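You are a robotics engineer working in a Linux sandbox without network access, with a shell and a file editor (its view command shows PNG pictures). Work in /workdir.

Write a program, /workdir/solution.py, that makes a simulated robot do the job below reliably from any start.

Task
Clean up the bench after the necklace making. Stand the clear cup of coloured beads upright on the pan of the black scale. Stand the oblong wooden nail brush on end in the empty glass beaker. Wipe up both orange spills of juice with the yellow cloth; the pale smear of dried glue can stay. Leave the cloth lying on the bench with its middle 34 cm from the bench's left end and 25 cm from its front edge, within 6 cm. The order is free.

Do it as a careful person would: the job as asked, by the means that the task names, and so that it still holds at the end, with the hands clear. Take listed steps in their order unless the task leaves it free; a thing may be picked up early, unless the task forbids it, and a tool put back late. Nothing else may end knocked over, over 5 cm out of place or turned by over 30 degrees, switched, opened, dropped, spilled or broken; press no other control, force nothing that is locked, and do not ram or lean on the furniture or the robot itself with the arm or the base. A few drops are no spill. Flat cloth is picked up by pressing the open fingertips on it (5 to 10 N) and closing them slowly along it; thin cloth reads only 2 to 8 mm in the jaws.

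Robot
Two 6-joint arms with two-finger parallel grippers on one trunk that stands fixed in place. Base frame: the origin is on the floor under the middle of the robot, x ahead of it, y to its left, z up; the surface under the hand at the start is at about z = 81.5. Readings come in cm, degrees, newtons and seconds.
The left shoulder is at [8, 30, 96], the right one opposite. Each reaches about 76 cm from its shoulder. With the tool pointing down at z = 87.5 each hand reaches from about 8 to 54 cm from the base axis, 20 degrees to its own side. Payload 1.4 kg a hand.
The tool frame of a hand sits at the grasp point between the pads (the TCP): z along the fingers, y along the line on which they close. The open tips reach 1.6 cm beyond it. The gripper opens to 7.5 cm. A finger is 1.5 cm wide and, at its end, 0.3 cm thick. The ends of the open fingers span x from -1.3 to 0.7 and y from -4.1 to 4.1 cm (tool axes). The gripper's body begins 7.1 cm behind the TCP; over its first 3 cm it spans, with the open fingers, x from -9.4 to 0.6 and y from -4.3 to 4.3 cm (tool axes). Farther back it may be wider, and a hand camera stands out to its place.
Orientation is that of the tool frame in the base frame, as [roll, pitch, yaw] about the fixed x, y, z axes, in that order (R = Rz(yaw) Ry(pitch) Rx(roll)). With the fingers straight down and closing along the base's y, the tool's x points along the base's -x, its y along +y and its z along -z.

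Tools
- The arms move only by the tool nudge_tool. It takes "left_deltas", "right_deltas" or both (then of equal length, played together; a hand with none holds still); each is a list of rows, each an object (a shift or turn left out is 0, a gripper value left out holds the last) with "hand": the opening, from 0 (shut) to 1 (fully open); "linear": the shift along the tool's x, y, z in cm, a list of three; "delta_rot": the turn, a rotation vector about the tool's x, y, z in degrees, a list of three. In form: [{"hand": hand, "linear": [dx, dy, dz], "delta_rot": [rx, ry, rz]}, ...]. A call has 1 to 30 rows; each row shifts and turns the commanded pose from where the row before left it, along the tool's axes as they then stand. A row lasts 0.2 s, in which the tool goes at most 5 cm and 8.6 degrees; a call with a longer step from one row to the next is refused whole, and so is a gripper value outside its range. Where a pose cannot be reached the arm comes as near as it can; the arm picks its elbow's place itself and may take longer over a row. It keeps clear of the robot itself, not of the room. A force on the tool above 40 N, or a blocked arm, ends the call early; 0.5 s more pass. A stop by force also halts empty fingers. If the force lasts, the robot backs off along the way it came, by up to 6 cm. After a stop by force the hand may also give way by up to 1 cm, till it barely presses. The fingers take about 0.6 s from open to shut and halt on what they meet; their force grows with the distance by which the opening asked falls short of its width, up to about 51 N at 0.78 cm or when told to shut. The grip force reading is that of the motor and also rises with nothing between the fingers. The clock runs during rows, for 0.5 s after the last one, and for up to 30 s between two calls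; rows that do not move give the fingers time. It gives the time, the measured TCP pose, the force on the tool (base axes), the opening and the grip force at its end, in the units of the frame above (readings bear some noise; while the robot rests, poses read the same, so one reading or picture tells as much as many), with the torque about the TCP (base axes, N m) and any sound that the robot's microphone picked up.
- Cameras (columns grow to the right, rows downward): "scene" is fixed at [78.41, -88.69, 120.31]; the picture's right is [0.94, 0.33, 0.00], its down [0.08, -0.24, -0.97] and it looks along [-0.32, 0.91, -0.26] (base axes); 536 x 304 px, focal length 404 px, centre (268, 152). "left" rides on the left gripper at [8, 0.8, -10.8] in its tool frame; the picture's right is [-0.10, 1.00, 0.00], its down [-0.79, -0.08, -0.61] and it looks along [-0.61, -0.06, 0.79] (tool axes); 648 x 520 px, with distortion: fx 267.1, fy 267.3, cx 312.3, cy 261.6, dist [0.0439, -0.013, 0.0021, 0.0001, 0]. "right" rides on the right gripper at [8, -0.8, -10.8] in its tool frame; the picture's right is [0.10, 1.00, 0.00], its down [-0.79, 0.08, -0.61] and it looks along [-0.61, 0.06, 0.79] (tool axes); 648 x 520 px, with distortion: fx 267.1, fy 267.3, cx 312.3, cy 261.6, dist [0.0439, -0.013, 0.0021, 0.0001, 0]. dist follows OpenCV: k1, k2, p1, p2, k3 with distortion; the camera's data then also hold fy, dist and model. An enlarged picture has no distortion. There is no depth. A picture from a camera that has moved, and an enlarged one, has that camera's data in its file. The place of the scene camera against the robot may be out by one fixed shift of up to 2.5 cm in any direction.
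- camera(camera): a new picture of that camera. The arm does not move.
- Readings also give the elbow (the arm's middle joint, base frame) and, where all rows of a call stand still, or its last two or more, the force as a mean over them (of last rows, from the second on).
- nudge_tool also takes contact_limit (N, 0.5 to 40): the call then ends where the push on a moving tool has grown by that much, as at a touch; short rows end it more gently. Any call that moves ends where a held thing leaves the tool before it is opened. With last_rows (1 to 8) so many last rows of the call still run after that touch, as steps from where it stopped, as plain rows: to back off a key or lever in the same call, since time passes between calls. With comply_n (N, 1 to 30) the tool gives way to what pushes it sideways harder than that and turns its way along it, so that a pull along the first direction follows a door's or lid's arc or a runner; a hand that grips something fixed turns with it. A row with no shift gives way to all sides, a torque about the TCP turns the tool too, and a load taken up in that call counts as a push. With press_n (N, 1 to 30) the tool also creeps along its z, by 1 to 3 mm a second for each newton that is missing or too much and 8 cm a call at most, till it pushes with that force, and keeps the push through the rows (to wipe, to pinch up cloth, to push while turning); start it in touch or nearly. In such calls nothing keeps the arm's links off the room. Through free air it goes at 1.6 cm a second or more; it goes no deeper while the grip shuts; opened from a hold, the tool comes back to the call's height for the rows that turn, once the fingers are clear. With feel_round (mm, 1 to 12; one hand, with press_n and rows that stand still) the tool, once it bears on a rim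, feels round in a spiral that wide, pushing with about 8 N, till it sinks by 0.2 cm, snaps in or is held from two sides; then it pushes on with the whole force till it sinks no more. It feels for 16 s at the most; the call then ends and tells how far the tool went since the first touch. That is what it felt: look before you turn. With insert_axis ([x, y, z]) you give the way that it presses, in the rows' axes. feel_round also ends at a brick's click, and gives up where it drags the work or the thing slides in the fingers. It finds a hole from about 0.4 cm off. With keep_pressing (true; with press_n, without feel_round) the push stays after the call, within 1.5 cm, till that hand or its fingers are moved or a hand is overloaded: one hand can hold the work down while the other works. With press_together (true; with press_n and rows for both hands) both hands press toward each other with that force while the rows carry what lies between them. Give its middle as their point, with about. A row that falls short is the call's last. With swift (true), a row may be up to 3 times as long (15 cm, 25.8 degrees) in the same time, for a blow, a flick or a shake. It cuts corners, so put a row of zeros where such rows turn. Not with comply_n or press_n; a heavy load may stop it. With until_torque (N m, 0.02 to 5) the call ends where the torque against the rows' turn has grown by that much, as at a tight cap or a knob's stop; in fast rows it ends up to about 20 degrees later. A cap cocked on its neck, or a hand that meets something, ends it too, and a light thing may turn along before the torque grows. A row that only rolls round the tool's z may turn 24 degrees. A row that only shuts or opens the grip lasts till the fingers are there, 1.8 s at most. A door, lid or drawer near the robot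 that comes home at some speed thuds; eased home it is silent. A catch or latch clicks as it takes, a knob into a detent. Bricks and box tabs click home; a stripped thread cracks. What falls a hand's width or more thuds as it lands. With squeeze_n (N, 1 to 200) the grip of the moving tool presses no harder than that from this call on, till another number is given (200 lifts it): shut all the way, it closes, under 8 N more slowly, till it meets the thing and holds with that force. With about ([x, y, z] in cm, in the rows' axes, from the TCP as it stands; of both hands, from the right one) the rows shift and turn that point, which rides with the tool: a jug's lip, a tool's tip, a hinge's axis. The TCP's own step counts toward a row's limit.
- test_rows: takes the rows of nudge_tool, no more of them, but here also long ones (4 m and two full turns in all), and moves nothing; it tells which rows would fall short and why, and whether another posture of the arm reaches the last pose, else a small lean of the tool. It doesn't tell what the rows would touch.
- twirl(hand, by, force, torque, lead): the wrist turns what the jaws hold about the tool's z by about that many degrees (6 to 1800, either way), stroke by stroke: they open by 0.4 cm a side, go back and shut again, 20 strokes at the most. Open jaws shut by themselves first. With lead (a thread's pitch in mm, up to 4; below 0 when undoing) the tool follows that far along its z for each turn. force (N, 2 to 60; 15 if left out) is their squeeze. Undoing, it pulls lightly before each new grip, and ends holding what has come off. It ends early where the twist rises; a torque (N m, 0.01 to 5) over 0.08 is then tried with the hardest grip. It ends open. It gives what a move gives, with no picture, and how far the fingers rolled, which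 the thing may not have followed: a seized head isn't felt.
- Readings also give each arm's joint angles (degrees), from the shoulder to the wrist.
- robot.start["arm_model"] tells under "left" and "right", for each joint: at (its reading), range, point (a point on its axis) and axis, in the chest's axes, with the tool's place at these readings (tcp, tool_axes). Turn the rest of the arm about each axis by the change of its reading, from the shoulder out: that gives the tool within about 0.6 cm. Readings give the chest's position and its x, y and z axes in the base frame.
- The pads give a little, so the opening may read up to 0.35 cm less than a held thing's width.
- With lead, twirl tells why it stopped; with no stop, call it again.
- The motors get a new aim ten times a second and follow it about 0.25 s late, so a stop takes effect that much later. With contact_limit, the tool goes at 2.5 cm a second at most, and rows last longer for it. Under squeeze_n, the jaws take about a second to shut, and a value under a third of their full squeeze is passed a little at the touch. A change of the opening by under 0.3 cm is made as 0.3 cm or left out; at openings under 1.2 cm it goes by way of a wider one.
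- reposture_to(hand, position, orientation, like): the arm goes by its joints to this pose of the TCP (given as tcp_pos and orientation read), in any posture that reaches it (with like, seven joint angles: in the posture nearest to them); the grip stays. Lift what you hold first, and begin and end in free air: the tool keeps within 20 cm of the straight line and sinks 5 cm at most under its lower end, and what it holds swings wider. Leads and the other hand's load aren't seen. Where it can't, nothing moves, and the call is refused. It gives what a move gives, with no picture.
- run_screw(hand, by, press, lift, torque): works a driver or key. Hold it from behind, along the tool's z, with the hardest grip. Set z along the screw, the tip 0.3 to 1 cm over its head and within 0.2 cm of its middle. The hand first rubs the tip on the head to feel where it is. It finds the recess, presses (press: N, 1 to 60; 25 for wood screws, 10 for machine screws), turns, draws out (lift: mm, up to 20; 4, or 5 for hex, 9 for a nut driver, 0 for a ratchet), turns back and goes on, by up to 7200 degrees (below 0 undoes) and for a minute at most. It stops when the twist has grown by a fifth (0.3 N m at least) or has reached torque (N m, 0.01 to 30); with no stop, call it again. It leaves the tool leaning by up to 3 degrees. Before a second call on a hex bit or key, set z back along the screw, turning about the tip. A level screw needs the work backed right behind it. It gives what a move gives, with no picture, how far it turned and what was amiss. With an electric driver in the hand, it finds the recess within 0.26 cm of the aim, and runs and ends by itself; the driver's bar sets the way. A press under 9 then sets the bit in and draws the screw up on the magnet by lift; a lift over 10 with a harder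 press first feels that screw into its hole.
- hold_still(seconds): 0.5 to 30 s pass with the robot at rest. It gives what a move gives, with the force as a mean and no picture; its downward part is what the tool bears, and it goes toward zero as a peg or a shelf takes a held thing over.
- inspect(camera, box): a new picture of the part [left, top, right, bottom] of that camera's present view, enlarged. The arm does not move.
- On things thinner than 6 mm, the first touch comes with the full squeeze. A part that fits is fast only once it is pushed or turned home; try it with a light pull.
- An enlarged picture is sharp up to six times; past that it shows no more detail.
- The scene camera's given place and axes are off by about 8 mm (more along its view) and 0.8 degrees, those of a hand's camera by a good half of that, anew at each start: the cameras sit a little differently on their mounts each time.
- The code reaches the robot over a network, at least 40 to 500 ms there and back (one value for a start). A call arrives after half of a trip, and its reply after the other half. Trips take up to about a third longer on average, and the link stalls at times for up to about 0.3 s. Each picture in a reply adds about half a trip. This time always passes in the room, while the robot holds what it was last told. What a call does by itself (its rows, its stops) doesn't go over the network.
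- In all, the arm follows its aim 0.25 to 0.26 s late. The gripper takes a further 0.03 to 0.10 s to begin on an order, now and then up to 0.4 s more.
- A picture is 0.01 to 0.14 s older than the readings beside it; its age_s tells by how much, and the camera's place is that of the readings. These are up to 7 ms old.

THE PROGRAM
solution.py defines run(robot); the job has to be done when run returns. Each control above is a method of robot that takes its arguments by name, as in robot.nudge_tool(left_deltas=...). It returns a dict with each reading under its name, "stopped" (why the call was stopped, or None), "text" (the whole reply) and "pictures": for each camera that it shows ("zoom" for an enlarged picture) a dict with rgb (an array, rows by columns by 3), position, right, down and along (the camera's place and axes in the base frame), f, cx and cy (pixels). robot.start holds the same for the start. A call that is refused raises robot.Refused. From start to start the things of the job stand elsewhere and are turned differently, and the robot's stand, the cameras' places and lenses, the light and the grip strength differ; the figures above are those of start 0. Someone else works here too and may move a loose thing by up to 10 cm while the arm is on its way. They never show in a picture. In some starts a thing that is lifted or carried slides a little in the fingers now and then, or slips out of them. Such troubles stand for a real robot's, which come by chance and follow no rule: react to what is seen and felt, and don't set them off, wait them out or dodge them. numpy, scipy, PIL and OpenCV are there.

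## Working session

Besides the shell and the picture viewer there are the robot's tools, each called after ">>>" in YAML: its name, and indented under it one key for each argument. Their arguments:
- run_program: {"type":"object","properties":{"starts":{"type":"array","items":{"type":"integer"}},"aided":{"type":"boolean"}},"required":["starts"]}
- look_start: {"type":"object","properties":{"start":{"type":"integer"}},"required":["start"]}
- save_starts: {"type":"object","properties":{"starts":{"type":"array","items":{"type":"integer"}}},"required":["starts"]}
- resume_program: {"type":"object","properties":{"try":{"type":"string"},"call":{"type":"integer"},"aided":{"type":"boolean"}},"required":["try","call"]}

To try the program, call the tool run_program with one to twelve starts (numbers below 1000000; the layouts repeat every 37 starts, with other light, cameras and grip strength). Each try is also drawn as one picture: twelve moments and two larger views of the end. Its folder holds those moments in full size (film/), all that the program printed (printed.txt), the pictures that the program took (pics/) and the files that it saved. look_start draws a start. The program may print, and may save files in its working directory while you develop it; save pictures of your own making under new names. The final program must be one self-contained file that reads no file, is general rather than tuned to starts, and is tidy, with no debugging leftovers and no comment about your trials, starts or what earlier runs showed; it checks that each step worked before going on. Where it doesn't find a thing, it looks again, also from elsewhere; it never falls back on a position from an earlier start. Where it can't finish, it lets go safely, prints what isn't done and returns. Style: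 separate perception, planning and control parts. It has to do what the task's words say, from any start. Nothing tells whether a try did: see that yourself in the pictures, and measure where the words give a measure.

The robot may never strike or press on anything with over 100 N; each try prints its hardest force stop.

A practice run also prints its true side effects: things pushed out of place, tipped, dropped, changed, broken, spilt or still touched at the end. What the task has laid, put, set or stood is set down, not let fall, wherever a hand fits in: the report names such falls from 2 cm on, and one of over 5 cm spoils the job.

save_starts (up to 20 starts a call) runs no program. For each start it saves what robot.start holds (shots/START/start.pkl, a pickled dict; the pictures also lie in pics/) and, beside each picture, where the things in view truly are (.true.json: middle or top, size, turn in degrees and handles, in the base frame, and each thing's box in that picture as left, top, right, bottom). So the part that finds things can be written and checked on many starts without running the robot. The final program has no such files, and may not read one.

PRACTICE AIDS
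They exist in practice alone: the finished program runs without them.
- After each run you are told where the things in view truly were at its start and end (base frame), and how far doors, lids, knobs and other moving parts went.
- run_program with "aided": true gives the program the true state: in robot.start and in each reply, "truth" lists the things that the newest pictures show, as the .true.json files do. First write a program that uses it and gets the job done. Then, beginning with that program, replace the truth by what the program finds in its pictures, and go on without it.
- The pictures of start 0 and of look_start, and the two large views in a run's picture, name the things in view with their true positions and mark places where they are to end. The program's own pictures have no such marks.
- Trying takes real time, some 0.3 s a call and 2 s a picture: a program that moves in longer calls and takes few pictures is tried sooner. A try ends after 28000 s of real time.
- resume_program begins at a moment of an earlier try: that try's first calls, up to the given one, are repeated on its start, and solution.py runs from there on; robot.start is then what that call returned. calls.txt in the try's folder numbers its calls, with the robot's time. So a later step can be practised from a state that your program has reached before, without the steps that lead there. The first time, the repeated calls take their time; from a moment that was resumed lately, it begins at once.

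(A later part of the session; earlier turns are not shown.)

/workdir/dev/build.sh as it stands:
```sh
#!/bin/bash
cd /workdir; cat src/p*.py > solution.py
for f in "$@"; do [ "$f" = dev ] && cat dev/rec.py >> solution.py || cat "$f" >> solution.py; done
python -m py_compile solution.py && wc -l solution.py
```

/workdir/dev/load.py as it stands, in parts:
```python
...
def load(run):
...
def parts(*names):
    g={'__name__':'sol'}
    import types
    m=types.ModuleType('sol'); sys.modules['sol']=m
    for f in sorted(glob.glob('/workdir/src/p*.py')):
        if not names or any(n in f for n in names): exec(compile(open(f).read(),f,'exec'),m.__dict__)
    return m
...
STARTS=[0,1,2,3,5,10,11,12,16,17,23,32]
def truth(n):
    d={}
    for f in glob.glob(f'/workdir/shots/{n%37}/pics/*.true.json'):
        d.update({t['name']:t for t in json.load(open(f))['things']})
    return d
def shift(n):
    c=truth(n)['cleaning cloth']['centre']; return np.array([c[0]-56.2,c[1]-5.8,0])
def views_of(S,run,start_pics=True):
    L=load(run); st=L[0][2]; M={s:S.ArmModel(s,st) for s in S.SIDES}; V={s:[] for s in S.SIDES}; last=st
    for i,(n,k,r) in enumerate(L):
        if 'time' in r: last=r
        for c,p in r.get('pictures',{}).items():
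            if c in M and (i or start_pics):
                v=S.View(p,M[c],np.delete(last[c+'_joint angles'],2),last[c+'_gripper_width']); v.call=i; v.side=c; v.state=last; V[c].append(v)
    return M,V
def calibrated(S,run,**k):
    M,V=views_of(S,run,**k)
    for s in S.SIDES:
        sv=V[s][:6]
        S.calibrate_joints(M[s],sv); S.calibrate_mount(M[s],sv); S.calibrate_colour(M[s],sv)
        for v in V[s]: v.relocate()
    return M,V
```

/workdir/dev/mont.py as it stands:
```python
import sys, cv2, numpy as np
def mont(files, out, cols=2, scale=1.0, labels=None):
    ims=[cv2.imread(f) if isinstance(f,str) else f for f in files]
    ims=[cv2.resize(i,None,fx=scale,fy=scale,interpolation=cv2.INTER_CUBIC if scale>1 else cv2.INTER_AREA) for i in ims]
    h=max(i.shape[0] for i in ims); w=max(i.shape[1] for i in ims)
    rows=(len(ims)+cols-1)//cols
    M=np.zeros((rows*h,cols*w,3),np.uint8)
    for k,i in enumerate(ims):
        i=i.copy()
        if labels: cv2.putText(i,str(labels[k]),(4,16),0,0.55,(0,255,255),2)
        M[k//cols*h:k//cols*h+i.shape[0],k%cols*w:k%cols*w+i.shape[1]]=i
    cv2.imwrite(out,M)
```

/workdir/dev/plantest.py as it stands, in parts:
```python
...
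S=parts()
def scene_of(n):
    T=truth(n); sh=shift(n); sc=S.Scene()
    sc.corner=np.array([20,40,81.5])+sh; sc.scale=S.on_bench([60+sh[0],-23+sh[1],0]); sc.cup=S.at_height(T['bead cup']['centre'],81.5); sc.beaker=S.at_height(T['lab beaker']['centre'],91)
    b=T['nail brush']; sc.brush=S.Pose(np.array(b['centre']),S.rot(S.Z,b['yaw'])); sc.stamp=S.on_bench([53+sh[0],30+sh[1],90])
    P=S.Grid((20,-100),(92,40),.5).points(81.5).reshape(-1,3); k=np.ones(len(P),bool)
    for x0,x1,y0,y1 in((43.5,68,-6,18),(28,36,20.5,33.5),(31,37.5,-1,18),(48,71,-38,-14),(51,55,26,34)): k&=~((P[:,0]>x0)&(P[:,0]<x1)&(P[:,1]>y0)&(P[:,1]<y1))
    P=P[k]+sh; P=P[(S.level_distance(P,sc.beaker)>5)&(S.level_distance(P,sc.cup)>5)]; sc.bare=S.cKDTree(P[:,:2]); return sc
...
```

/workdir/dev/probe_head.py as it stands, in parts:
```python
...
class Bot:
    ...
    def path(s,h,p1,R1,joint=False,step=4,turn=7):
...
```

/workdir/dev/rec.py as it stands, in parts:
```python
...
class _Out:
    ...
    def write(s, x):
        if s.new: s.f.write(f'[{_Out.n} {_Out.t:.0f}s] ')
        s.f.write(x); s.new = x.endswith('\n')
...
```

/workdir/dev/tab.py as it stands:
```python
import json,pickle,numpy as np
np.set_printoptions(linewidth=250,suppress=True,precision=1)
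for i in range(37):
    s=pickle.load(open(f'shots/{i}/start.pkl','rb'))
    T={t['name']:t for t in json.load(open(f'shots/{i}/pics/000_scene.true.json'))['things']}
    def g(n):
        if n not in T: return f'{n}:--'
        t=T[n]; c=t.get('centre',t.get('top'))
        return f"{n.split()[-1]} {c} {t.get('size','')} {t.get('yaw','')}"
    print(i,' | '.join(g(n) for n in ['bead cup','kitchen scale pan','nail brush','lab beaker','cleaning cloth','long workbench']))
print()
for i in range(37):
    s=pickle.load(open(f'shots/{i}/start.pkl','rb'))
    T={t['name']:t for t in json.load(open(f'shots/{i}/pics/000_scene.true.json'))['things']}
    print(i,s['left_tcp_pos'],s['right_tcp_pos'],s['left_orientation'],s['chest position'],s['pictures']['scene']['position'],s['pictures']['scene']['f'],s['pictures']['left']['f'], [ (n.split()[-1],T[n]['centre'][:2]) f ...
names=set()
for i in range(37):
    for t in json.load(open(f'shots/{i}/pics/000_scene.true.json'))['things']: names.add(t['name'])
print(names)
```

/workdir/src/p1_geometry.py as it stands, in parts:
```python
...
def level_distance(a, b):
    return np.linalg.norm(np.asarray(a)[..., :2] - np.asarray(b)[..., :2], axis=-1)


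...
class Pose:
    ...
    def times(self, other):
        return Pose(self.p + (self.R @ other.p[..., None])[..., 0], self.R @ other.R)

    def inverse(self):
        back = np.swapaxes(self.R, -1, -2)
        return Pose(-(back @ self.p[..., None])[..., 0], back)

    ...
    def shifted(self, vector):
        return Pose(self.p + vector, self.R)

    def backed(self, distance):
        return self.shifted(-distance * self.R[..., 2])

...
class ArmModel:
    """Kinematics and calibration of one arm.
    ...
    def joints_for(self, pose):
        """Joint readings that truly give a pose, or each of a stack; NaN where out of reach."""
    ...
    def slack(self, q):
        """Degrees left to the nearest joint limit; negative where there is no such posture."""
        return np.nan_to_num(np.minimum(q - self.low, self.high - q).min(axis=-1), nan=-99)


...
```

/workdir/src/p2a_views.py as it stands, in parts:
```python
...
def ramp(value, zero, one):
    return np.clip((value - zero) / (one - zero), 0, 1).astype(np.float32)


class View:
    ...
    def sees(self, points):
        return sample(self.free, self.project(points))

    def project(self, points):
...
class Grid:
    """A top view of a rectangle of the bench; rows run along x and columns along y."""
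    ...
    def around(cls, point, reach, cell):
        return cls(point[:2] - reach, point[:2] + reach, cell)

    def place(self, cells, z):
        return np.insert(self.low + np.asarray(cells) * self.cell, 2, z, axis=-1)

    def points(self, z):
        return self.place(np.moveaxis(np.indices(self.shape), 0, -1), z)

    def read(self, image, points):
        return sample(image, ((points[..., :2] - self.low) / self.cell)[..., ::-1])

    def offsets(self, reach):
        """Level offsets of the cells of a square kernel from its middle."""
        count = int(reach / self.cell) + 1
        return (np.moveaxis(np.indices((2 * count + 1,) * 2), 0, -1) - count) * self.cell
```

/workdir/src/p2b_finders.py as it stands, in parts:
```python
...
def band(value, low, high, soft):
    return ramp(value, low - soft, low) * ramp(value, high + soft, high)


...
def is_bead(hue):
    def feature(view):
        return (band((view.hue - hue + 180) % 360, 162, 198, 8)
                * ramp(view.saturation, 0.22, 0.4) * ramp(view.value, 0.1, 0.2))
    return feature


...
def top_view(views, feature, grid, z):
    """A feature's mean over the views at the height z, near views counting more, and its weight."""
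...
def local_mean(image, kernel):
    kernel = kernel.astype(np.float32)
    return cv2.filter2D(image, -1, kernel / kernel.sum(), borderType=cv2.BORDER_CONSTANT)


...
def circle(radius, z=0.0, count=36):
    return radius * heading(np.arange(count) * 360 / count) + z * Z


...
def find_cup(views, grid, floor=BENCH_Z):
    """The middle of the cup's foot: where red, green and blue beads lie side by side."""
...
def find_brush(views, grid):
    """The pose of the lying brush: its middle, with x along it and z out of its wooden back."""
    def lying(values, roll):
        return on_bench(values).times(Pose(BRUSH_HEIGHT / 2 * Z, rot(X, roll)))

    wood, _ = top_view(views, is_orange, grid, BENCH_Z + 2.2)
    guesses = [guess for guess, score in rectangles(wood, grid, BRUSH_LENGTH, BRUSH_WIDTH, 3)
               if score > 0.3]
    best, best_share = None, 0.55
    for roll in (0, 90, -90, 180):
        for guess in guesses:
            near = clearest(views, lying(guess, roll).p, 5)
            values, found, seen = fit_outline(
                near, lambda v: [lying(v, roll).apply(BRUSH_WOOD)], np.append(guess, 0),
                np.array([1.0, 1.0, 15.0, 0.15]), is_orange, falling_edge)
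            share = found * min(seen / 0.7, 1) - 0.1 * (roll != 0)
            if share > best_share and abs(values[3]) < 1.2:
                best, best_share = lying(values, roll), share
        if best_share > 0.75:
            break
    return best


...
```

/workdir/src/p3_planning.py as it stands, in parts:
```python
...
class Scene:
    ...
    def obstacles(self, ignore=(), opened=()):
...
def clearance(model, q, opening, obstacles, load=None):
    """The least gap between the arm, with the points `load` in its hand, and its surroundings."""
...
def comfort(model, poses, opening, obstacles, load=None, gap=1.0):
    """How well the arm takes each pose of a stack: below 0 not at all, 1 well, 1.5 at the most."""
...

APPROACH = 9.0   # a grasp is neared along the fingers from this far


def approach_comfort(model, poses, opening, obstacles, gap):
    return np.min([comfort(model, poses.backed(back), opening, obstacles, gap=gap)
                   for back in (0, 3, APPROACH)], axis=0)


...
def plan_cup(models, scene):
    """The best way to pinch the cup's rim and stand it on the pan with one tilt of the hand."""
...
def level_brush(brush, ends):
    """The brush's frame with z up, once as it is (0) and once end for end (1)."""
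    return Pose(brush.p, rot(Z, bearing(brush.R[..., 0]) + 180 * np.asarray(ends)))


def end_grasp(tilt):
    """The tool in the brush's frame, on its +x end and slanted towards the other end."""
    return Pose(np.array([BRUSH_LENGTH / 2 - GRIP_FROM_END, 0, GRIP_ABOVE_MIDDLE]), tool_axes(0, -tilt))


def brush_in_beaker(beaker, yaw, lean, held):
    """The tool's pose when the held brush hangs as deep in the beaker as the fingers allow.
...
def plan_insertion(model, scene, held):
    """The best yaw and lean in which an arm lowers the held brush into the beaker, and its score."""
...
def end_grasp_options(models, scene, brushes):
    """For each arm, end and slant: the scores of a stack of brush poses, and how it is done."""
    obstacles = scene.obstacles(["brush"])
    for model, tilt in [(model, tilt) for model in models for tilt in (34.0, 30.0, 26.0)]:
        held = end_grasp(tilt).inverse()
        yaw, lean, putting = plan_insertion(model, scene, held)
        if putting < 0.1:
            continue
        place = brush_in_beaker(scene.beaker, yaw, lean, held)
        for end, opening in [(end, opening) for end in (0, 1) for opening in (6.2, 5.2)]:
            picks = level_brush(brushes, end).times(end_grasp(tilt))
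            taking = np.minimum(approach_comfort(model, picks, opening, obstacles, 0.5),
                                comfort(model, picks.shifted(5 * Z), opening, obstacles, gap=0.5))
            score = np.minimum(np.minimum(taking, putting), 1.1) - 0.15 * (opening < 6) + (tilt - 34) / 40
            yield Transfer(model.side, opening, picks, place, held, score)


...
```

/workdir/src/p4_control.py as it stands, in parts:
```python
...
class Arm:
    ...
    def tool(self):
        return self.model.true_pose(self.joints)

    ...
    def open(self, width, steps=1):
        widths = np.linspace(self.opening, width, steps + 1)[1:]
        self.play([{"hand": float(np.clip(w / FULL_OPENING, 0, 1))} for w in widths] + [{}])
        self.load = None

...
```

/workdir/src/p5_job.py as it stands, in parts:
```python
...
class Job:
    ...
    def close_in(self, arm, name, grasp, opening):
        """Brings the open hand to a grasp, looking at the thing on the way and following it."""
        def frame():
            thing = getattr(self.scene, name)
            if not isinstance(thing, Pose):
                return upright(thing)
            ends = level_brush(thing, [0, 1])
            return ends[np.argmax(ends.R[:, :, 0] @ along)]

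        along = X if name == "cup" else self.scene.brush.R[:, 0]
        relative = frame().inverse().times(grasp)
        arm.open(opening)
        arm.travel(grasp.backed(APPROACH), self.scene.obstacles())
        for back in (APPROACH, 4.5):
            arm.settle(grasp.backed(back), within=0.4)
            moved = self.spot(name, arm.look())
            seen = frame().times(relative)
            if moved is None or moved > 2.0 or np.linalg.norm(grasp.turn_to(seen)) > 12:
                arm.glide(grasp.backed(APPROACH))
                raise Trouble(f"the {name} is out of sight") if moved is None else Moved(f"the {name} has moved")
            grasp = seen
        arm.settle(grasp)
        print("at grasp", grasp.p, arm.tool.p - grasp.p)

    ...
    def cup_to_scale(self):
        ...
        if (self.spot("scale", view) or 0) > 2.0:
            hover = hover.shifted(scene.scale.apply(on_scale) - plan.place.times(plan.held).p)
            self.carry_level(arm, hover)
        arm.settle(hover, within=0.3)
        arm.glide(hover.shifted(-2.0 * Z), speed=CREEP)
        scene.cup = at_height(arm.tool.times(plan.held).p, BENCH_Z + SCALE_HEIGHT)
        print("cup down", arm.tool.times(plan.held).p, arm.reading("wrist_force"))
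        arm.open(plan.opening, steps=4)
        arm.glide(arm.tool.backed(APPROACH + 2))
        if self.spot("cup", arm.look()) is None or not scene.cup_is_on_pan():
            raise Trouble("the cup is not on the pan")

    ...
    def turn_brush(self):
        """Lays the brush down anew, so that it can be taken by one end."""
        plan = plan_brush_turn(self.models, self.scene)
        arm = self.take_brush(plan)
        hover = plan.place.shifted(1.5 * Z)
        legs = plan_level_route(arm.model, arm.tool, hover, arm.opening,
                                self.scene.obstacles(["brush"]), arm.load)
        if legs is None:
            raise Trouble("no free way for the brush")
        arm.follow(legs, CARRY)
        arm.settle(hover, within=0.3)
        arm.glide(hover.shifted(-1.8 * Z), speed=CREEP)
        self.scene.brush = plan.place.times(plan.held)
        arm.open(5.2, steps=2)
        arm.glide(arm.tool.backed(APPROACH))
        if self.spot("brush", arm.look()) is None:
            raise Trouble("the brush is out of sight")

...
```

```bash
cd /workdir && cat > dev/dbg1.py <<'EOF'
import sys; sys.path.insert(0,'/workdir/dev')
from plantest import *
n=int(sys.argv[1]); st=pickle.load(open(f'/workdir/shots/{n}/start.pkl','rb')); M=[S.ArmModel(s,st) for s in S.SIDES]; sc=scene_of(n)
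p=S.plan_cup(M,sc); sc.cup=p.place.times(p.held).p
for m in M:
  for tilt in (34.,30.,26.):
    held=S.end_grasp(tilt).inverse(); y,l,s=S.plan_insertion(m,sc,held); pl=S.brush_in_beaker(sc.beaker,y,l,held)
    print(m.side,tilt,'ins',round(y),l,round(s,2),pl.p,'brush bottom',pl.times(held).p[2]-4.75, m.joints_for(pl))
    for end in (0,1):
        pk=S.level_brush(sc.brush[None],end).times(S.end_grasp(tilt)); q=m.joints_for(pk)
        print('   ',end,q[0],m.slack(q),S.clearance(m,np.nan_to_num(q),6.2,[]),S.clearance(m,np.nan_to_num(q),6.2,sc.obstacles(['brush'])), S.approach_comfort(m,pk,6.2,sc.obstacles(['brush']),.5))
EOF
python dev/dbg1.py 4
```

```text
left 34.0 ins -83 0.0 1.5 [ 23.19 -11.41  91.34] brush bottom 83.09413208421113 [ 62.41  10.13 125.7  -10.1   73.25 -11.71]
    0 [ 20.43  50.98  76.16  66.11 121.6  -65.8 ] [21.89] [0.88] [0.55] [-0.26]
    1 [-23.09  53.38  71.72  69.71  59.04  62.78] [18.29] [0.88] [0.81] [-0.86]
left 30.0 ins -83 0.0 1.5 [ 23.19 -11.41  91.38] brush bottom 83.12631397208145 [ 61.88   9.56 129.74 -17.58  72.03 -10.79]
    0 [ 19.42  48.78  77.94  64.14 118.14 -67.85] [23.86] [0.86] [0.57] [0.08]
    1 [-22.12  51.01  73.88  67.38  62.41  64.86] [20.62] [0.86] [0.83] [-0.43]
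left 26.0 ins -83 0.0 1.5 [ 23.19 -11.41  91.41] brush bottom 83.15666249610673 [ 61.37   9.51 133.53 -25.4   70.87  -9.74]
    0 [ 18.32  46.75  79.56  62.41 114.59 -69.77] [25.59] [0.86] [0.57] [0.39]
    1 [-21.06  48.8   75.86  65.28  65.85  66.81] [22.72] [0.86] [0.86] [-0.06]
right 34.0 ins 83 0.0 1.5 [ 23.19 -13.19  91.34] brush bottom 83.09413208421113 [ 19.32 -29.48 152.97  23.36  41.91 -48.72]
    0 [ 47.3     nan    nan    nan  67.72 142.59] [-99.] [33.25] [33.25] [-12.62]
    1 [ 62.03    nan    nan    nan 105.21 -23.77] [-99.] [33.25] [33.25] [-12.62]
right 30.0 ins 83 0.0 1.5 [ 23.19 -13.19  91.38] brush bottom 83.12631397208145 [ 16.57 -30.05 155.38  20.15  37.36 -49.12]
    0 [ 47.82    nan    nan    nan  70.38 141.88] [-99.] [33.25] [33.25] [-12.62]
    1 [ 61.77    nan    nan    nan 103.68 -24.93] [-99.] [33.25] [33.25] [-12.62]
right 26.0 ins 83 0.0 1.5 [ 23.19 -13.19  91.41] brush bottom 83.15666249610673 [ 13.91 -30.24 157.83  16.44  32.8  -49.19]
    0 [ 48.37    nan    nan    nan  73.07 141.38] [-99.] [33.25] [33.25] [-12.62]
    1 [ 61.49    nan    nan    nan 102.08 -26.02] [-99.] [33.25] [33.25] [-12.62]
```

```bash
cd /workdir && python - <<'EOF'
import re
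p='src/p3_planning.py'; s=open(p).read()
s=s.replace('''APPROACH = 9.0   # a grasp is neared along the fingers from this far


def approach_comfort(model, poses, opening, obstacles, gap):
    return np.min([comfort(model, poses.backed(back), opening, obstacles, gap=gap)
                   for back in (0, 3, APPROACH)], axis=0)
''','''APPROACH = 9.0   # a grasp is neared from this far


def standoff(poses, distance):
    """Away from a grasp: back along fingers that slant from the camera, else straight up."""
    away = np.where(poses.R[..., 2:, 0] < 0, -poses.R[..., 2], Z)
    return poses.shifted(distance * away)


def approach_comfort(model, poses, opening, obstacles, gap):
    return np.min([comfort(model, standoff(poses, back), opening, obstacles, gap=gap)
                   for back in (0, 3, APPROACH)], axis=0)
''')
s=s.replace("for tilt in (34.0, 30.0, 26.0)]","for tilt in (30.0, 25.0, 20.0, 15.0)]")
s=s.replace("+ (tilt - 34) / 40","- abs(tilt - 27) / 50")
open(p,'w').write(s)
p='src/p5_job.py'; s=open(p).read()
s=s.replace("grasp.backed(APPROACH)","standoff(grasp, APPROACH)").replace("grasp.backed(back)","standoff(grasp, back)").replace("arm.tool.backed(APPROACH + 2)","standoff(arm.tool, APPROACH + 2)").replace("arm.tool.backed(APPROACH)","standoff(arm.tool, APPROACH)")
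open(p,'w').write(s)
p='src/p2b_finders.py'; s=open(p).read()
s=s.replace("best, best_share = lying(values, roll), share","best, best_share = lying(values[:3], roll), share")
open(p,'w').write(s)
EOF
python dev/plantest.py | sed 's/cup.*off\[[^]]*\]//'
```

```text
0  brush l 6.2 (46,33 y-258 t-25)(27,-17 y-73 t65) 1.1 legs 3 0.5s
1  TURN l (46,56 y55 t30)(46,54 y90 t30) 2.4 brush l 6.2 (46,50 y-90 t-25)(25,17 y-81 t59) 1.1 legs 2 3.0s
2  brush l 6.2 (42,22 y-264 t-25)(24,-20 y-85 t65) 1.1 legs 2 0.4s
3  TURN l (43,16 y-56 t15)(42,14 y45 t15) 2.4 brush l 6.2 (40,12 y-135 t-25)(28,-25 y-68 t65) 1.1 legs 2 1.3s
4  brush l 6.2 (47,28 y-90 t-20)(23,-11 y-83 t70) 0.9 legs 2 0.5s
5  brush l 6.2 (42,37 y-262 t-25)(32,-14 y-59 t65) 1.1 legs 2 0.5s
6  brush l 6.2 (45,27 y-94 t-25)(28,-19 y-65 t65) 1.1 legs 2 0.4s
7  TURN l (42,33 y29 t15)(42,30 y68 t15) 2.4 brush l 6.2 (41,27 y-112 t-25)(27,-18 y-74 t65) 1.1 legs 2 1.7s
8  TURN l (42,31 y20 t15)(42,30 y68 t15) 2.5 brush l 6.2 (41,27 y-112 t-25)(30,-19 y-63 t65) 1.1 legs 2 1.8s
9  brush l 6.2 (43,22 y-122 t-25)(25,-17 y-84 t65) 1.1 legs 2 0.4s
10  TURN l (44,8 y-40 t15)(42,10 y45 t15) 2.4 brush l 6.2 (40,8 y-135 t-25)(24,-20 y-86 t65) 1.1 legs 2 1.1s
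11  TURN l (43,24 y5 t15)(42,22 y45 t15) 2.4 brush l 6.2 (40,20 y-135 t-25)(32,-21 y-63 t65) 1.1 legs 2 1.8s
12  brush l 6.2 (42,35 y-264 t-25)(27,-16 y-73 t65) 1.1 legs 2 0.5s
13  brush l 6.2 (44,31 y-266 t-25)(29,-23 y-66 t65) 1.1 legs 2 0.5s
14  TURN l (42,22 y10 t15)(42,18 y45 t15) 2.4 brush l 6.2 (40,16 y-135 t-25)(31,-20 y-63 t65) 1.1 legs 2 1.3s
15  TURN l (43,23 y-36 t15)(42,18 y45 t15) 2.4 brush l 6.2 (40,16 y-135 t-25)(24,-17 y-85 t65) 1.1 legs 2 1.2s
16  brush l 6.2 (44,25 y-112 t-25)(39,-13 y-53 t65) 1.1 legs 2 0.5s
17  TURN l (46,22 y23 t15)(46,22 y45 t15) 2.5 brush l 6.2 (44,20 y-135 t-25)(30,-18 y-63 t65) 1.1 legs 2 1.7s
18  TURN l (48,15 y-92 t15)(46,14 y45 t15) 2.4 brush l 6.2 (44,12 y-135 t-25)(38,-21 y-58 t65) 1.1 legs 2 1.4s
19  brush l 6.2 (44,28 y-242 t-25)(24,-19 y-85 t65) 1.1 legs 2 0.4s
20  brush l 6.2 (44,21 y-258 t-25)(28,-21 y-74 t65) 1.1 legs 2 0.4s
21  TURN l (44,19 y-47 t30)(42,18 y45 t30) 2.4 brush l 6.2 (40,16 y-135 t-25)(26,-21 y-76 t65) 1.1 legs 2 1.2s
22  brush l 6.2 (45,31 y-253 t-25)(24,-16 y-84 t65) 1.1 legs 2 0.5s
23  TURN l (45,52 y53 t15)(46,50 y90 t15) 2.5 brush l 6.2 (46,46 y-90 t-25)(30,16 y-61 t65) 1.1 legs 2 2.3s
24  TURN l (41,23 y12 t15)(42,18 y45 t15) 2.4 brush l 6.2 (40,16 y-135 t-25)(32,-23 y-64 t65) 1.1 legs 2 1.4s
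25  brush l 6.2 (44,23 y-125 t-25)(26,-12 y-80 t65) 1.1 legs 2 0.5s
26  brush l 6.2 (45,33 y-264 t-25)(29,-21 y-66 t65) 1.1 legs 3 0.5s
27  brush l 6.2 (44,29 y-234 t-30)(27,-11 y-71 t60) 0.4 legs 2 0.6s
28  brush l 6.2 (44,30 y88 t-25)(33,-22 y-62 t65) 1.1 legs 2 0.6s
29  TURN l (44,27 y-31 t15)(42,26 y68 t15) 2.5 brush l 6.2 (41,23 y-112 t-25)(33,-22 y-63 t65) 1.1 legs 2 1.7s
30  TURN l (44,29 y-16 t15)(42,30 y68 t15) 2.5 brush l 6.2 (41,27 y-112 t-25)(24,-16 y-84 t65) 1.1 legs 2 1.7s
31  brush l 6.2 (41,23 y-112 t-25)(27,-16 y-73 t65) 1.1 legs 2 0.6s
32  TURN l (42,12 y-37 t15)(42,10 y45 t15) 2.5 brush l 6.2 (40,8 y-135 t-25)(31,-20 y-63 t65) 1.1 legs 2 1.5s
33  brush l 6.2 (46,33 y-250 t-25)(24,-19 y-85 t65) 1.1 legs 2 0.5s
34  brush l 6.2 (44,28 y-269 t-25)(31,-23 y-65 t65) 1.1 legs 2 0.5s
35  TURN l (43,21 y-16 t15)(42,18 y45 t15) 2.4 brush l 6.2 (40,16 y-135 t-25)(35,-18 y-59 t65) 1.1 legs 2 1.4s
36  brush l 6.2 (44,23 y-266 t-25)(33,-24 y-64 t65) 1.1 legs 2 0.5s
```

```bash
cd /workdir && dev/build.sh dev
```

```text
1569 solution.py
```

>>> run_program:
  starts: [0,3]

```text
start 0: the program crashed; ended at 49 s after 32 calls; force stops 0; side effects: none; picture: runs/011_start0/film.png
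truly, at the start (base frame, cm): bead cup middle [40.4, -26.8, 85.8], turned -80.0 degrees; kitchen scale pan top [61.8, -23.0, 83.3], turned -90.0 degrees; nail brush middle [46.6, 30.0, 83.2], turned -78.0 degrees; lab beaker middle [27.5, -17.4, 86.2], turned -173.0 degrees; cleaning cloth middle [56.2, 5.8, 81.6], its own corners [[43.9, 18.4, 81.6], [43.5, -5.5, 81.7], [67.7, -6.2, 81.6], [68.1, 17.7, 81.6]], 100% lying open; long workbench top [56.0, -45.0, 81.5], turned -90.0 degrees; index card middle [32.0, 27.0, 81.6], turned -90.0 degrees; rubber stamp middle [53.0, 30.0, 85.4], turned -90.0 degrees; battery tester middle [57.0, -60.0, 82.9], turned -98.0 degrees; plywood offcut middle [52.0, -34.0, 81.8], turned -40.0 degrees; ink pad middle [70.0, 26.0, 82.3], turned -90.0 degrees; left spring contact middle [61.1, -43.2, 84.1], slid to -0.0 (shut 0.0, open 0.4); battery tray middle [56.0, -74.0, 82.4], turned -90.0 degrees; kitchen scale tare button middle [51.4, -28.5, 83.4], slid to -0.0 (shut 0.0, open 0.2); rechargeable battery middle [56.0, -78.2, 82.6], turned 0.0 degrees; battery charger middle [66.0, -45.0, 82.9], turned -90.0 degrees
truly, at the end (base frame, cm): bead cup middle [40.4, -26.8, 85.8], turned -80.0 degrees; kitchen scale pan top [61.8, -23.0, 83.3], turned -90.0 degrees; nail brush middle [46.6, 30.0, 83.2], turned -78.0 degrees; lab beaker middle [27.5, -17.4, 86.2], turned -173.0 degrees; cleaning cloth middle [56.2, 5.8, 81.6], its own corners [[43.9, 18.4, 81.6], [43.5, -5.5, 81.7], [67.7, -6.2, 81.6], [68.1, 17.7, 81.6]], 100% lying open; long workbench top [56.0, -45.0, 81.5], turned -90.0 degrees; kitchen scale tare button middle [51.4, -28.5, 83.4], slid to -0.0 (shut 0.0, open 0.2); plywood offcut middle [52.0, -34.0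, 81.8], turned -40.0 degrees; kitchen scale middle [60.0, -23.0, 82.4], turned -90.0 degrees; left spring contact middle [61.1, -43.2, 84.1], slid to -0.0 (shut 0.0, open 0.4); right spring contact middle [61.1, -46.8, 84.1], slid to -0.0 (shut 0.0, open 0.4); index card middle [32.0, 27.0, 81.6], turned -90.0 degrees; tester spring contact middle [52.1, -59.3, 84.1], slid to -0.0 (shut 0.0, open 0.4); battery charger middle [66.0, -45.0, 82.9], turned -90.0 degrees; battery tester middle [57.0, -60.0, 82.9], turned -98.0 degrees; charger switch middle [69.5, -47.7, 84.6], turned to -12.0 degrees (shut -12.0, open 12.0)
truly, parts that move: left spring contact slides from 0 (shut) to 4 (open) mm: -0 at the start, -0 to -0 on the way, -0 at the end; kitchen scale tare button slides from 0 (shut) to 2 (open) mm: -0 at the start, -0 to -0 on the way, -0 at the end; test key slides from 0 (shut) to 2 (open) mm: -0 at the start, -0 to -0 on the way, -0 at the end; right spring contact slides from 0 (shut) to 4 (open) mm: -0 at the start, -0 to -0 on the way, -0 at the end; charger switch turns from -12 (shut) to 12 (open) degrees: -12 at the start, -12 to -12 on the way, -12 at the end; tester spring contact slides from 0 (shut) to 4 (open) mm: -0 at the start, -0 to -0 on the way, -0 at the end
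Traceback (most recent call last):
  File "solution.py", line 1566, in run
    try: _run(_Rec(robot))
         ~~~~^^^^^^^^^^^^^
  File "solution.py", line 1536, in run
    job.cup_to_scale()
    ~~~~~~~~~~~~~~~~^^
  File "solution.py", line 1411, in cup_to_scale
    self.close_in(arm, "cup", plan.pick, plan.opening)
    ~~~~~~~~~~~~~^^^^^^^^^^^^^^^^^^^^^^^^^^^^^^^^^^^^^
  File "solution.py", line 1398, in close_in
    raise Trouble(f"the {name} is out of sight") if moved is None else Moved(f"the {name} has moved")
<run_path>.Trouble: the cup is out of sight

start 3: the program ran to its end; ended at 169 s after 97 calls; force stops 0; side effects: none; picture: runs/011_start3/film.png
truly, at the start (base frame, cm): bead cup middle [42.7, -33.3, 85.8], turned 67.0 degrees; kitchen scale pan top [61.8, -33.0, 83.3], turned -90.0 degrees; nail brush middle [42.8, 16.0, 83.2], turned -56.0 degrees; lab beaker middle [28.6, -25.8, 86.2], turned 59.0 degrees; cleaning cloth middle [56.2, -4.2, 81.6], its own corners [[43.9, 8.4, 81.6], [43.5, -15.5, 81.7], [67.7, -16.2, 81.6], [68.1, 7.7, 81.6]], 100% lying open; long workbench top [56.0, -55.0, 81.5], turned -90.0 degrees; kitchen scale tare button middle [51.4, -38.5, 83.4], slid to -0.0 (shut 0.0, open 0.2); kitchen scale middle [60.0, -33.0, 82.4], turned -90.0 degrees; plywood offcut middle [52.0, -44.0, 81.8], turned -40.0 degrees; index card middle [32.0, 17.0, 81.6], turned -90.0 degrees; rubber stamp middle [53.0, 20.0, 85.4], turned -90.0 degrees; plywood offcut middle [73.0, -22.0, 81.8], turned -110.0 degrees; left spring contact middle [61.1, -53.2, 84.1], slid to -0.0 (shut 0.0, open 0.4); right spring contact middle [61.1, -56.8, 84.1], slid to -0.0 (shut 0.0, open 0.4); battery charger middle [66.0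, -55.0, 82.9], turned -90.0 degrees; ink pad middle [70.0, 16.0, 82.3], turned -90.0 degrees
truly, at the end (base frame, cm): bead cup middle [60.9, -32.5, 87.6], turned 59.0 degrees; kitchen scale pan top [61.8, -33.0, 83.3], turned -90.0 degrees; nail brush middle [29.0, -25.8, 86.6], turned 111.0 degrees; lab beaker middle [28.5, -25.6, 86.2], turned 58.0 degrees; cleaning cloth middle [56.2, -4.2, 81.6], its own corners [[43.9, 8.4, 81.6], [43.5, -15.5, 81.7], [67.7, -16.2, 81.6], [68.1, 7.7, 81.6]], 100% lying open; long workbench top [56.0, -55.0, 81.5], turned -90.0 degrees; kitchen scale tare button middle [51.4, -38.5, 83.4], slid to -0.0 (shut 0.0, open 0.2); plywood offcut middle [52.0, -44.0, 81.8], turned -40.0 degrees; kitchen scale middle [60.0, -33.0, 82.4], turned -90.0 degrees; index card middle [32.0, 17.0, 81.6], turned -90.0 degrees; battery tester middle [57.0, -70.0, 82.9], turned -98.0 degrees
truly, parts that move: kitchen scale tare button slides from 0 (shut) to 2 (open) mm: -0 at the start, -0 to -0 on the way, -0 at the end; left spring contact slides from 0 (shut) to 4 (open) mm: -0 at the start, -0 to -0 on the way, -0 at the end; right spring contact slides from 0 (shut) to 4 (open) mm: -0 at the start, -0 to -0 on the way, -0 at the end; charger switch turns from -12 (shut) to 12 (open) degrees: -12 at the start, -12 to -12 on the way, -12 at the end; tester spring contact slides from 0 (shut) to 4 (open) mm: -0 at the start, -0 to -0 on the way, -0 at the end; test key slides from 0 (shut) to 2 (open) mm: -0 at the start, -0 to -0 on the way, -0 at the end
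```

```bash
cd /workdir && head -8 runs/011_start0/out.txt | cut -c1-420; cut -c1-420 runs/011_start3/out.txt; python - <<'EOF'
import sys; sys.path.insert(0,'dev')
from load import *
from mont import mont
L=load('011_start3'); P=[(i,p['rgb'][...,::-1]) for i,(n,k,r) in enumerate(L) for c,p in r.get('pictures',{}).items() if i>45]
print([i for i,_ in P])
mont([p for _,p in P][-12:],'view/a.png',4,0.6,[str(i) for i,_ in P][-12:])
L=load('011_start0'); P=[(i,p['rgb'][...,::-1]) for i,(n,k,r) in enumerate(L) for c,p in r.get('pictures',{}).items()]
cv2.imwrite('view/b.png',P[-1][1])
EOF
```

```text
[16 24s] left [-0.9   0.    0.    0.74 -0.51  2.13] [-0.05 -0.04  0.07] [159. 162. 160.]
[28 40s] right [-0.4   0.    0.   -0.59  0.78  0.43] [-0.44 -0.07  0.6 ] [150. 155. 154.]
[28 40s] survey corner [20.2 40.6 81.5] scale [ 59.57 -23.47  81.5 ] cup [ 40.42 -26.24  81.5 ] beaker [ 27.73 -17.08  90.55] brush (array([47.22, 30.09, 83.2 ]), np.float64(99.72616593496885)) stamp (array([53.1, 30.4, 81.5]), np.float64(90.0)) cloth [56.59  6.02 81.5 ] spills [array([34.4 ,  2.24, 81.5 ]), array([34.27, 15.27, 81.5 ])]
[31 47s] cup not seen
[32 49s] Traceback (most recent call last):
  File "solution.py", line 1566, in run
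    try: _run(_Rec(robot))
         ~~~~^^^^^^^^^^^^^
[16 27s] left [-0.63  0.    0.   -3.86 -0.48 -1.43] [-0.66 -0.42  0.38] [167. 172. 173.]
[28 43s] right [-0.56  0.    0.   -1.46 -1.08  4.71] [0.15 0.4  0.01] [179. 186. 177.]
[28 43s] survey corner [19.8 30.2 81.5] scale [ 59.12 -33.42  81.5 ] cup [ 42.52 -33.81  81.5 ] beaker [ 28.72 -25.72  90.7 ] brush (array([42.84, 16.19, 83.2 ]), np.float64(124.97576314049157)) stamp (array([53. , 20.2, 81.5]), np.float64(90.0)) cloth [56.24 -4.16 81.5 ] spills [array([34.08,  5.28, 81.5 ]), array([34.11, -8.05, 81.5 ])]
[31 49s] cup at [ 42.56 -33.69  81.5 ] moved [0.04 0.12 0.  ]
[34 53s] cup at [ 42.34 -33.86  81.5 ] moved [-0.22 -0.17  0.  ]
[36 56s] at grasp [ 41.41 -37.2   89.37] [-0.06  0.03 -0.14]
[37 60s] cup grip 0.5 14.2
[40 68s] held cup [ 60.2  -33.36  84.34] [ 60.03 -33.24  84.34] 0.47
[40 68s] scale not seen
[45 76s] cup down [ 60.73 -33.39  82.98] [2.5, -0.3, -0.1]
[48 81s] cup at [ 61.12 -32.72  83.3 ] moved [0.39 0.67 0.  ]
[53 92s] brush at [43.   16.29 83.2 ] moved [0.16 0.11 0.  ]
[55 94s] brush at [42.9  16.12 83.2 ] moved [-0.1  -0.18  0.  ]
[56 97s] at grasp [42.9  16.12 84.1 ] [ 0.07 -0.09  0.06]
[57 99s] brush grip 3.56 30.1
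[63 113s] brush at [42.07 17.77 83.2 ] moved [ 0.07 -0.23  0.  ]
[66 121s] brush at [42.02 17.76 83.2 ] moved [-0.04 -0.01  0.  ]
[69 125s] brush at [41.96 17.73 83.2 ] moved [-0.07 -0.03  0.  ]
[73 131s] at grasp [39.51 15.23 84.1 ] [-0.11  0.08 -0.23]
[74 134s] brush grip 3.53 29.3
[76 136s] held brush 3.53 [ 2.79 -0.    2.29] (array([3.02, 0.17, 1.87]), array([-0.08, -3.59, -1.58]))
[80 146s] held brush 3.53 [3.02 0.17 1.87] (array([3.01, 0.11, 2.12]), array([ 0.17, -5.79,  0.73]))
[80 146s] beaker not seen
[81 146s] held brush 3.53 [3.01 0.11 2.12] (array([3.01, 0.11, 2.12]), array([ 0.06, -0.33,  0.09]))
[83 149s] held brush 3.53 [3.01 0.11 2.12] (array([2.89, 0.06, 2.11]), array([0.08, 1.65, 0.21]))
[83 149s] beaker at [ 29.26 -25.6   92.19] moved [0.54 0.12 1.49]
[83 149s] place [ 29.13 -25.44  92.22] -67.80939410619261 0.0
[90 158s] held brush 3.53 [2.89 0.06 2.11] (array([2.95, 0.1 , 2.05]), array([ 0.08, -0.61,  0.03]))
[90 158s] beaker not seen
[93 164s] brush down [ 0.06 -0.01  0.24] [ 29.33 -25.6   88.88]
[97 169s] real 232 cpu 11
[48, 53, 55, 63, 66, 69, 76, 80, 81, 83, 90, 94, 97]
```

View /workdir/view/a.png

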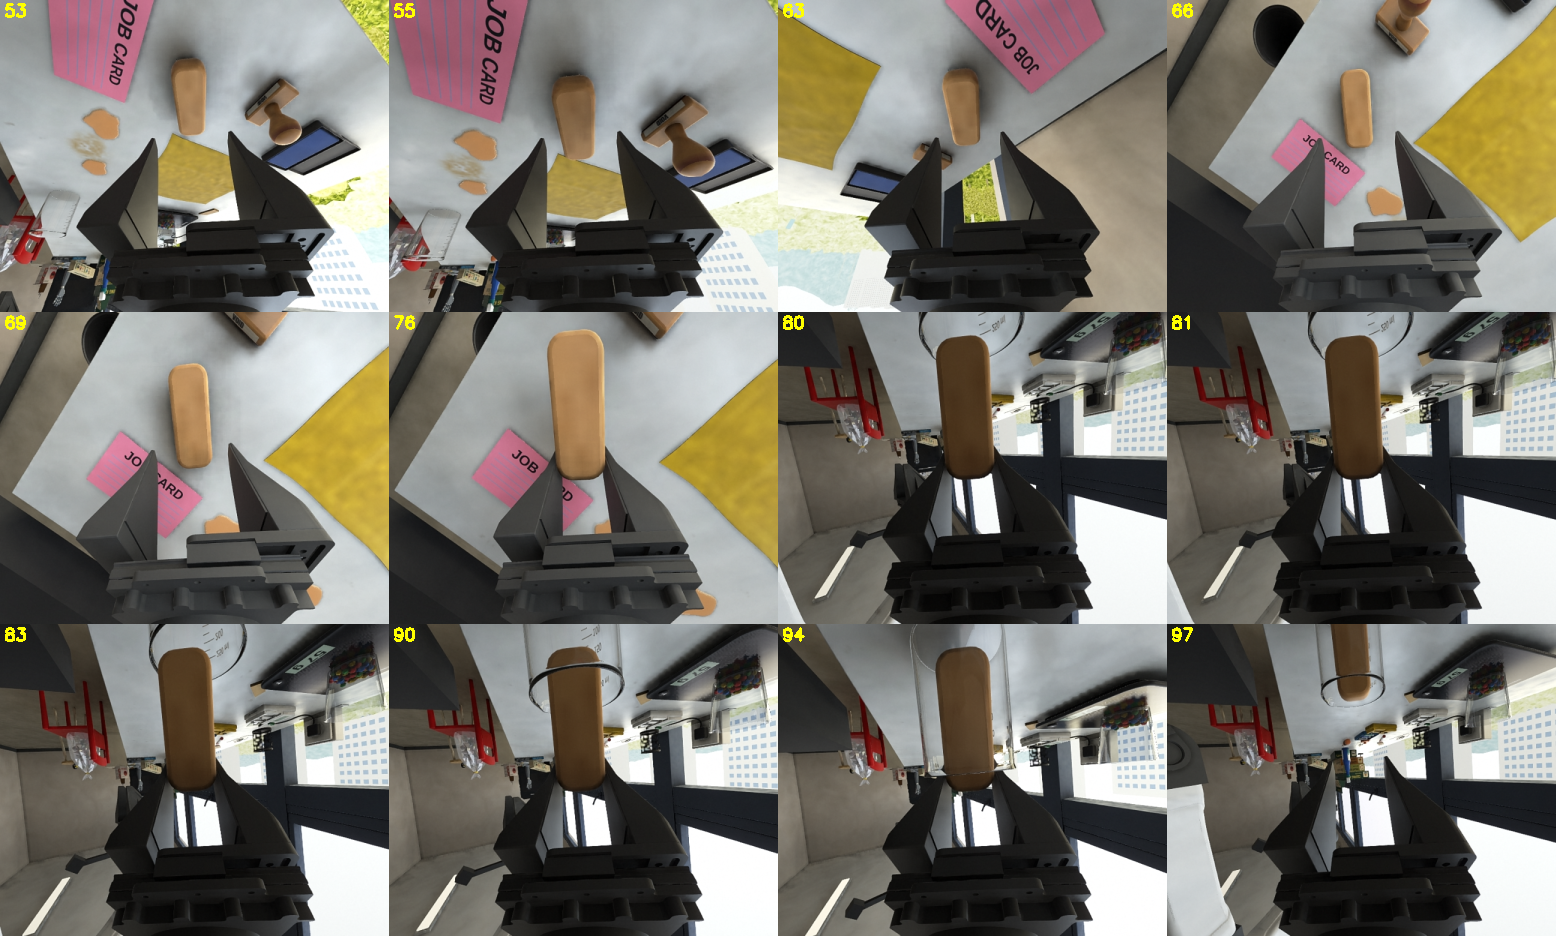

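View /workdir/view/b.png

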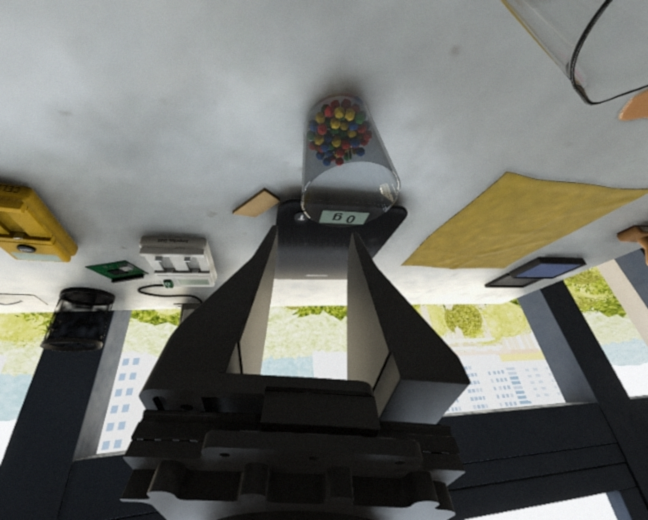

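```bash
cd /workdir
sed -i 's/def views_of(S,run,start_pics=True)/def views_of(S,run,start_pics=False)/' dev/load.py
cat > dev/dbg2.py <<'EOF'
import sys,warnings; sys.path.insert(0,'/workdir/dev'); warnings.simplefilter('ignore')
from load import *
from mont import mont
S=parts(); ims=[]
for run,n in (('011_start0',0),('010_start0',0),('011_start3',3)):
    M,V=calibrated(S,run); c=np.array(truth(n)['bead cup']['centre']); c[2]=81.5
    for v in V['right'][6:8]:
        g=S.Grid.around(c,16,.2); level=81.5+.7*2.8
        within = np.linalg.norm(g.offsets(3), axis=-1) < 3
        col=[S.top_view([v], S.is_bead(h), g, level)[0] for h in (0,50,140,220)]
        print(run,v.call,[round(float(S.local_mean(x,within)[80,80]),4) for x in col],S.find_cup([v],g),c)
        u=v.project(c+2*S.Z).astype(int); sl=np.s_[u[1]-50:u[1]+50,u[0]-50:u[0]+50]
        ims+=[cv2.resize(v.rgb[sl][...,::-1],None,fx=3,fy=3,interpolation=0),cv2.resize((255*np.dstack([S.is_bead(h)(v)[sl] for h in (220,140,0)])).astype(np.uint8),None,fx=3,fy=3,interpolation=0)]
        m=(v.saturation[sl]>.2); print('   ',np.histogram(v.hue[sl][m],np.arange(0,361,15))[0])
mont(ims,'view/a.png',4,1)
EOF
python dev/dbg2.py
```

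```text
011_start0 31 [0.1353, 0.1834, 0.0011, 0.0473] None [ 40.4 -26.8  81.5]
    [554 192 624 177  35  15   9  22  29   5   4   1   3   8 290  32   7   1   0   0   0   1  14 150]
010_start0 31 [0.1237, 0.1668, 0.002, 0.0489] [ 40.75 -27.01  81.5 ] [ 40.4 -26.8  81.5]
    [550 167 508 297  33  16  12  16  46   9   4   2   0   8 304  31   5   2   0   0   0   1   7 125]
010_start0 34 [0.1468, 0.1907, 0.0036, 0.0667] [ 40.77 -27.2   81.5 ] [ 40.4 -26.8  81.5]
    [787 182 815 378  52  26  21  32  83   8   4   2   4  11 476  44  11   3   2   1   0   6  13 254]
011_start3 31 [0.1415, 0.1442, 0.0122, 0.0783] [ 42.53 -33.71  81.5 ] [ 42.7 -33.3  81.5]
    [299  97 418 195  32  36  25  50  90  23   4   2   3  11 329  39   8   3   3   1   4   4  14 319]
011_start3 34 [0.1549, 0.15, 0.0185, 0.0969] [ 42.36 -33.85  81.5 ] [ 42.7 -33.3  81.5]
    [438 126 668 226  33  44  38  54 176  43   9   5   5  16 490  57   8   6   2   1   3   7  14 477]
```

View /workdir/view/a.png

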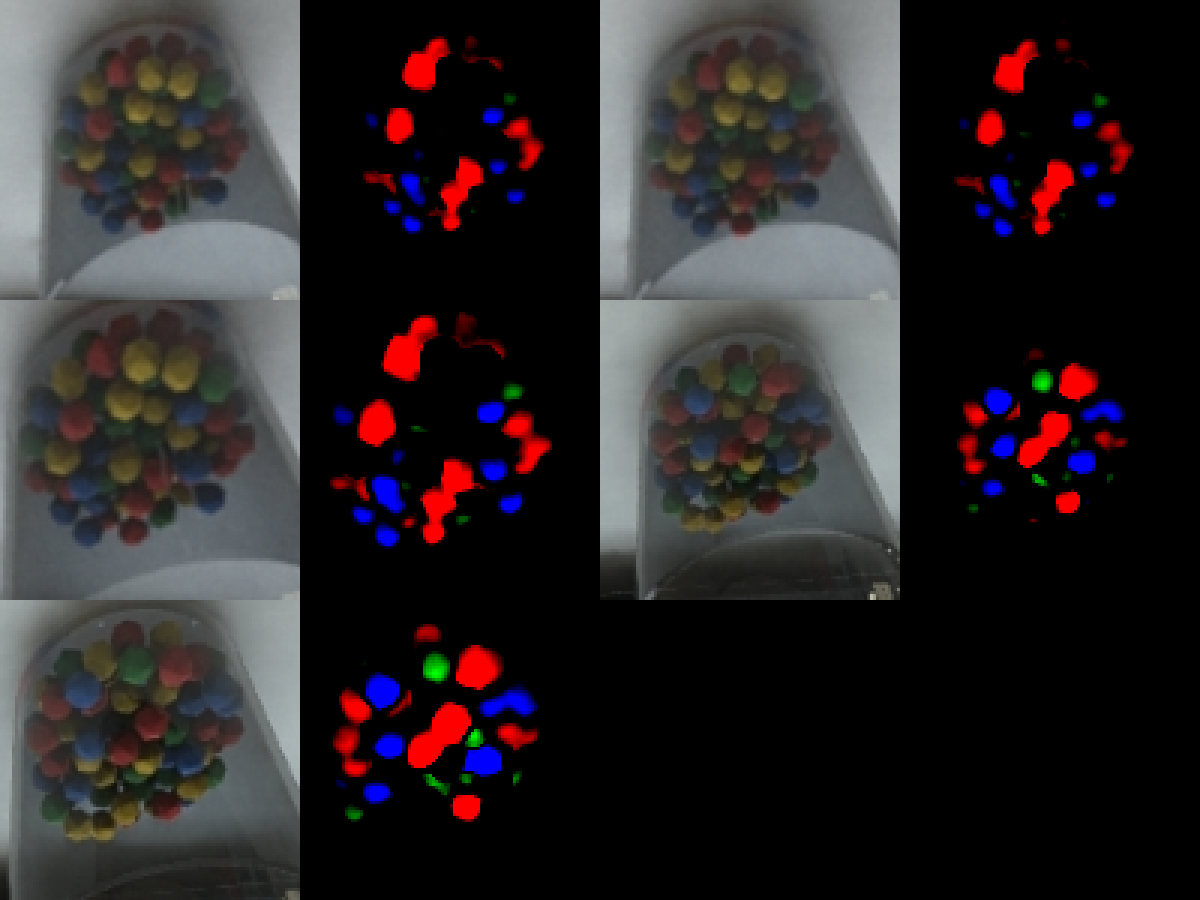

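```bash
cd /workdir && cat > dev/dbg2.py <<'EOF'
import sys,warnings; sys.path.insert(0,'/workdir/dev'); warnings.simplefilter('ignore')
from load import *
S=parts()
def is_bead(hue):
    def feature(view):
        return (S.band((view.hue - hue + 180) % 360, 167, 193, 8)
                * S.ramp(view.saturation, 0.17, 0.33) * S.ramp(view.value, 0.1, 0.2))
    return feature
for run,n in [(f'009_start{n}',n) for n in STARTS]+[('011_start0',0)]:
    M,V=calibrated(S,run); c=np.array(truth(n)['bead cup']['centre']); c[2]=81.5; sh=shift(n)
    g=S.Grid((19,-62),(82,41+sh[1]),.3); level=81.5+.7*2.8; P=g.points(level); near=S.level_distance(P,c)<4.5
    within = np.linalg.norm(g.offsets(3), axis=-1) < 3
    o=[]
    for vs in [V['left']+V['right']]+[[v] for v in V['left']+V['right']]:
        col=[S.top_view(vs, is_bead(h), g, level)[0] for h in (0,48,220)]
        sc=np.prod([S.local_mean(x,within).clip(0,.12) for x in col],axis=0)**(1/3)
        vis=max(v.sees(c+S.circle(3,2)).mean() for v in vs)>.9
        o.append(('%.0f'%(1000*sc[near].max()) if vis else '-')+'/%.0f'%(1000*sc[~near].max()))
    print(n,*o)
EOF
python dev/dbg2.py
```

```text
0 93/21 -/4 -/30 97/45 -/1 -/27 -/0 110/48 -/9 -/6 114/53
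1 99/30 -/1 101/35 84/10 117/38 -/26 -/0 -/36 -/52 -/0 -/2
2 110/30 -/0 -/0 114/65 -/11 -/35 -/0 117/45 -/21 -/30 120/58
3 110/34 -/0 -/28 110/72 -/0 -/41 -/0 -/66 -/27 -/22 117/71
5 102/31 -/0 -/32 -/0 -/0 -/10 -/1 114/12 85/23 108/44 103/71
10 89/16 -/3 -/2 -/41 -/30 -/28 -/2 -/0 88/17 75/21 103/41
11 104/21 -/4 -/33 104/40 -/13 -/22 -/0 110/24 92/24 111/40 -/0
12 98/17 -/0 -/33 -/55 -/0 -/0 -/0 104/36 -/10 -/11 120/67
16 96/21 -/0 -/35 120/67 -/0 -/31 -/0 108/29 -/14 -/6 119/59
17 114/37 -/17 115/50 -/59 -/0 -/43 -/15 -/0 99/27 119/41 -/66
23 101/31 -/8 104/15 -/0 -/46 -/0 -/4 84/35 -/2 -/70 -/0
32 99/36 -/0 -/0 113/64 -/18 -/38 -/0 112/36 -/19 90/40 113/61
0 100/18 -/27 -/0 95/50 -/33 104/40 -/2 117/54 -/10 -/10 111/50 -/0 -/0 107/21
```

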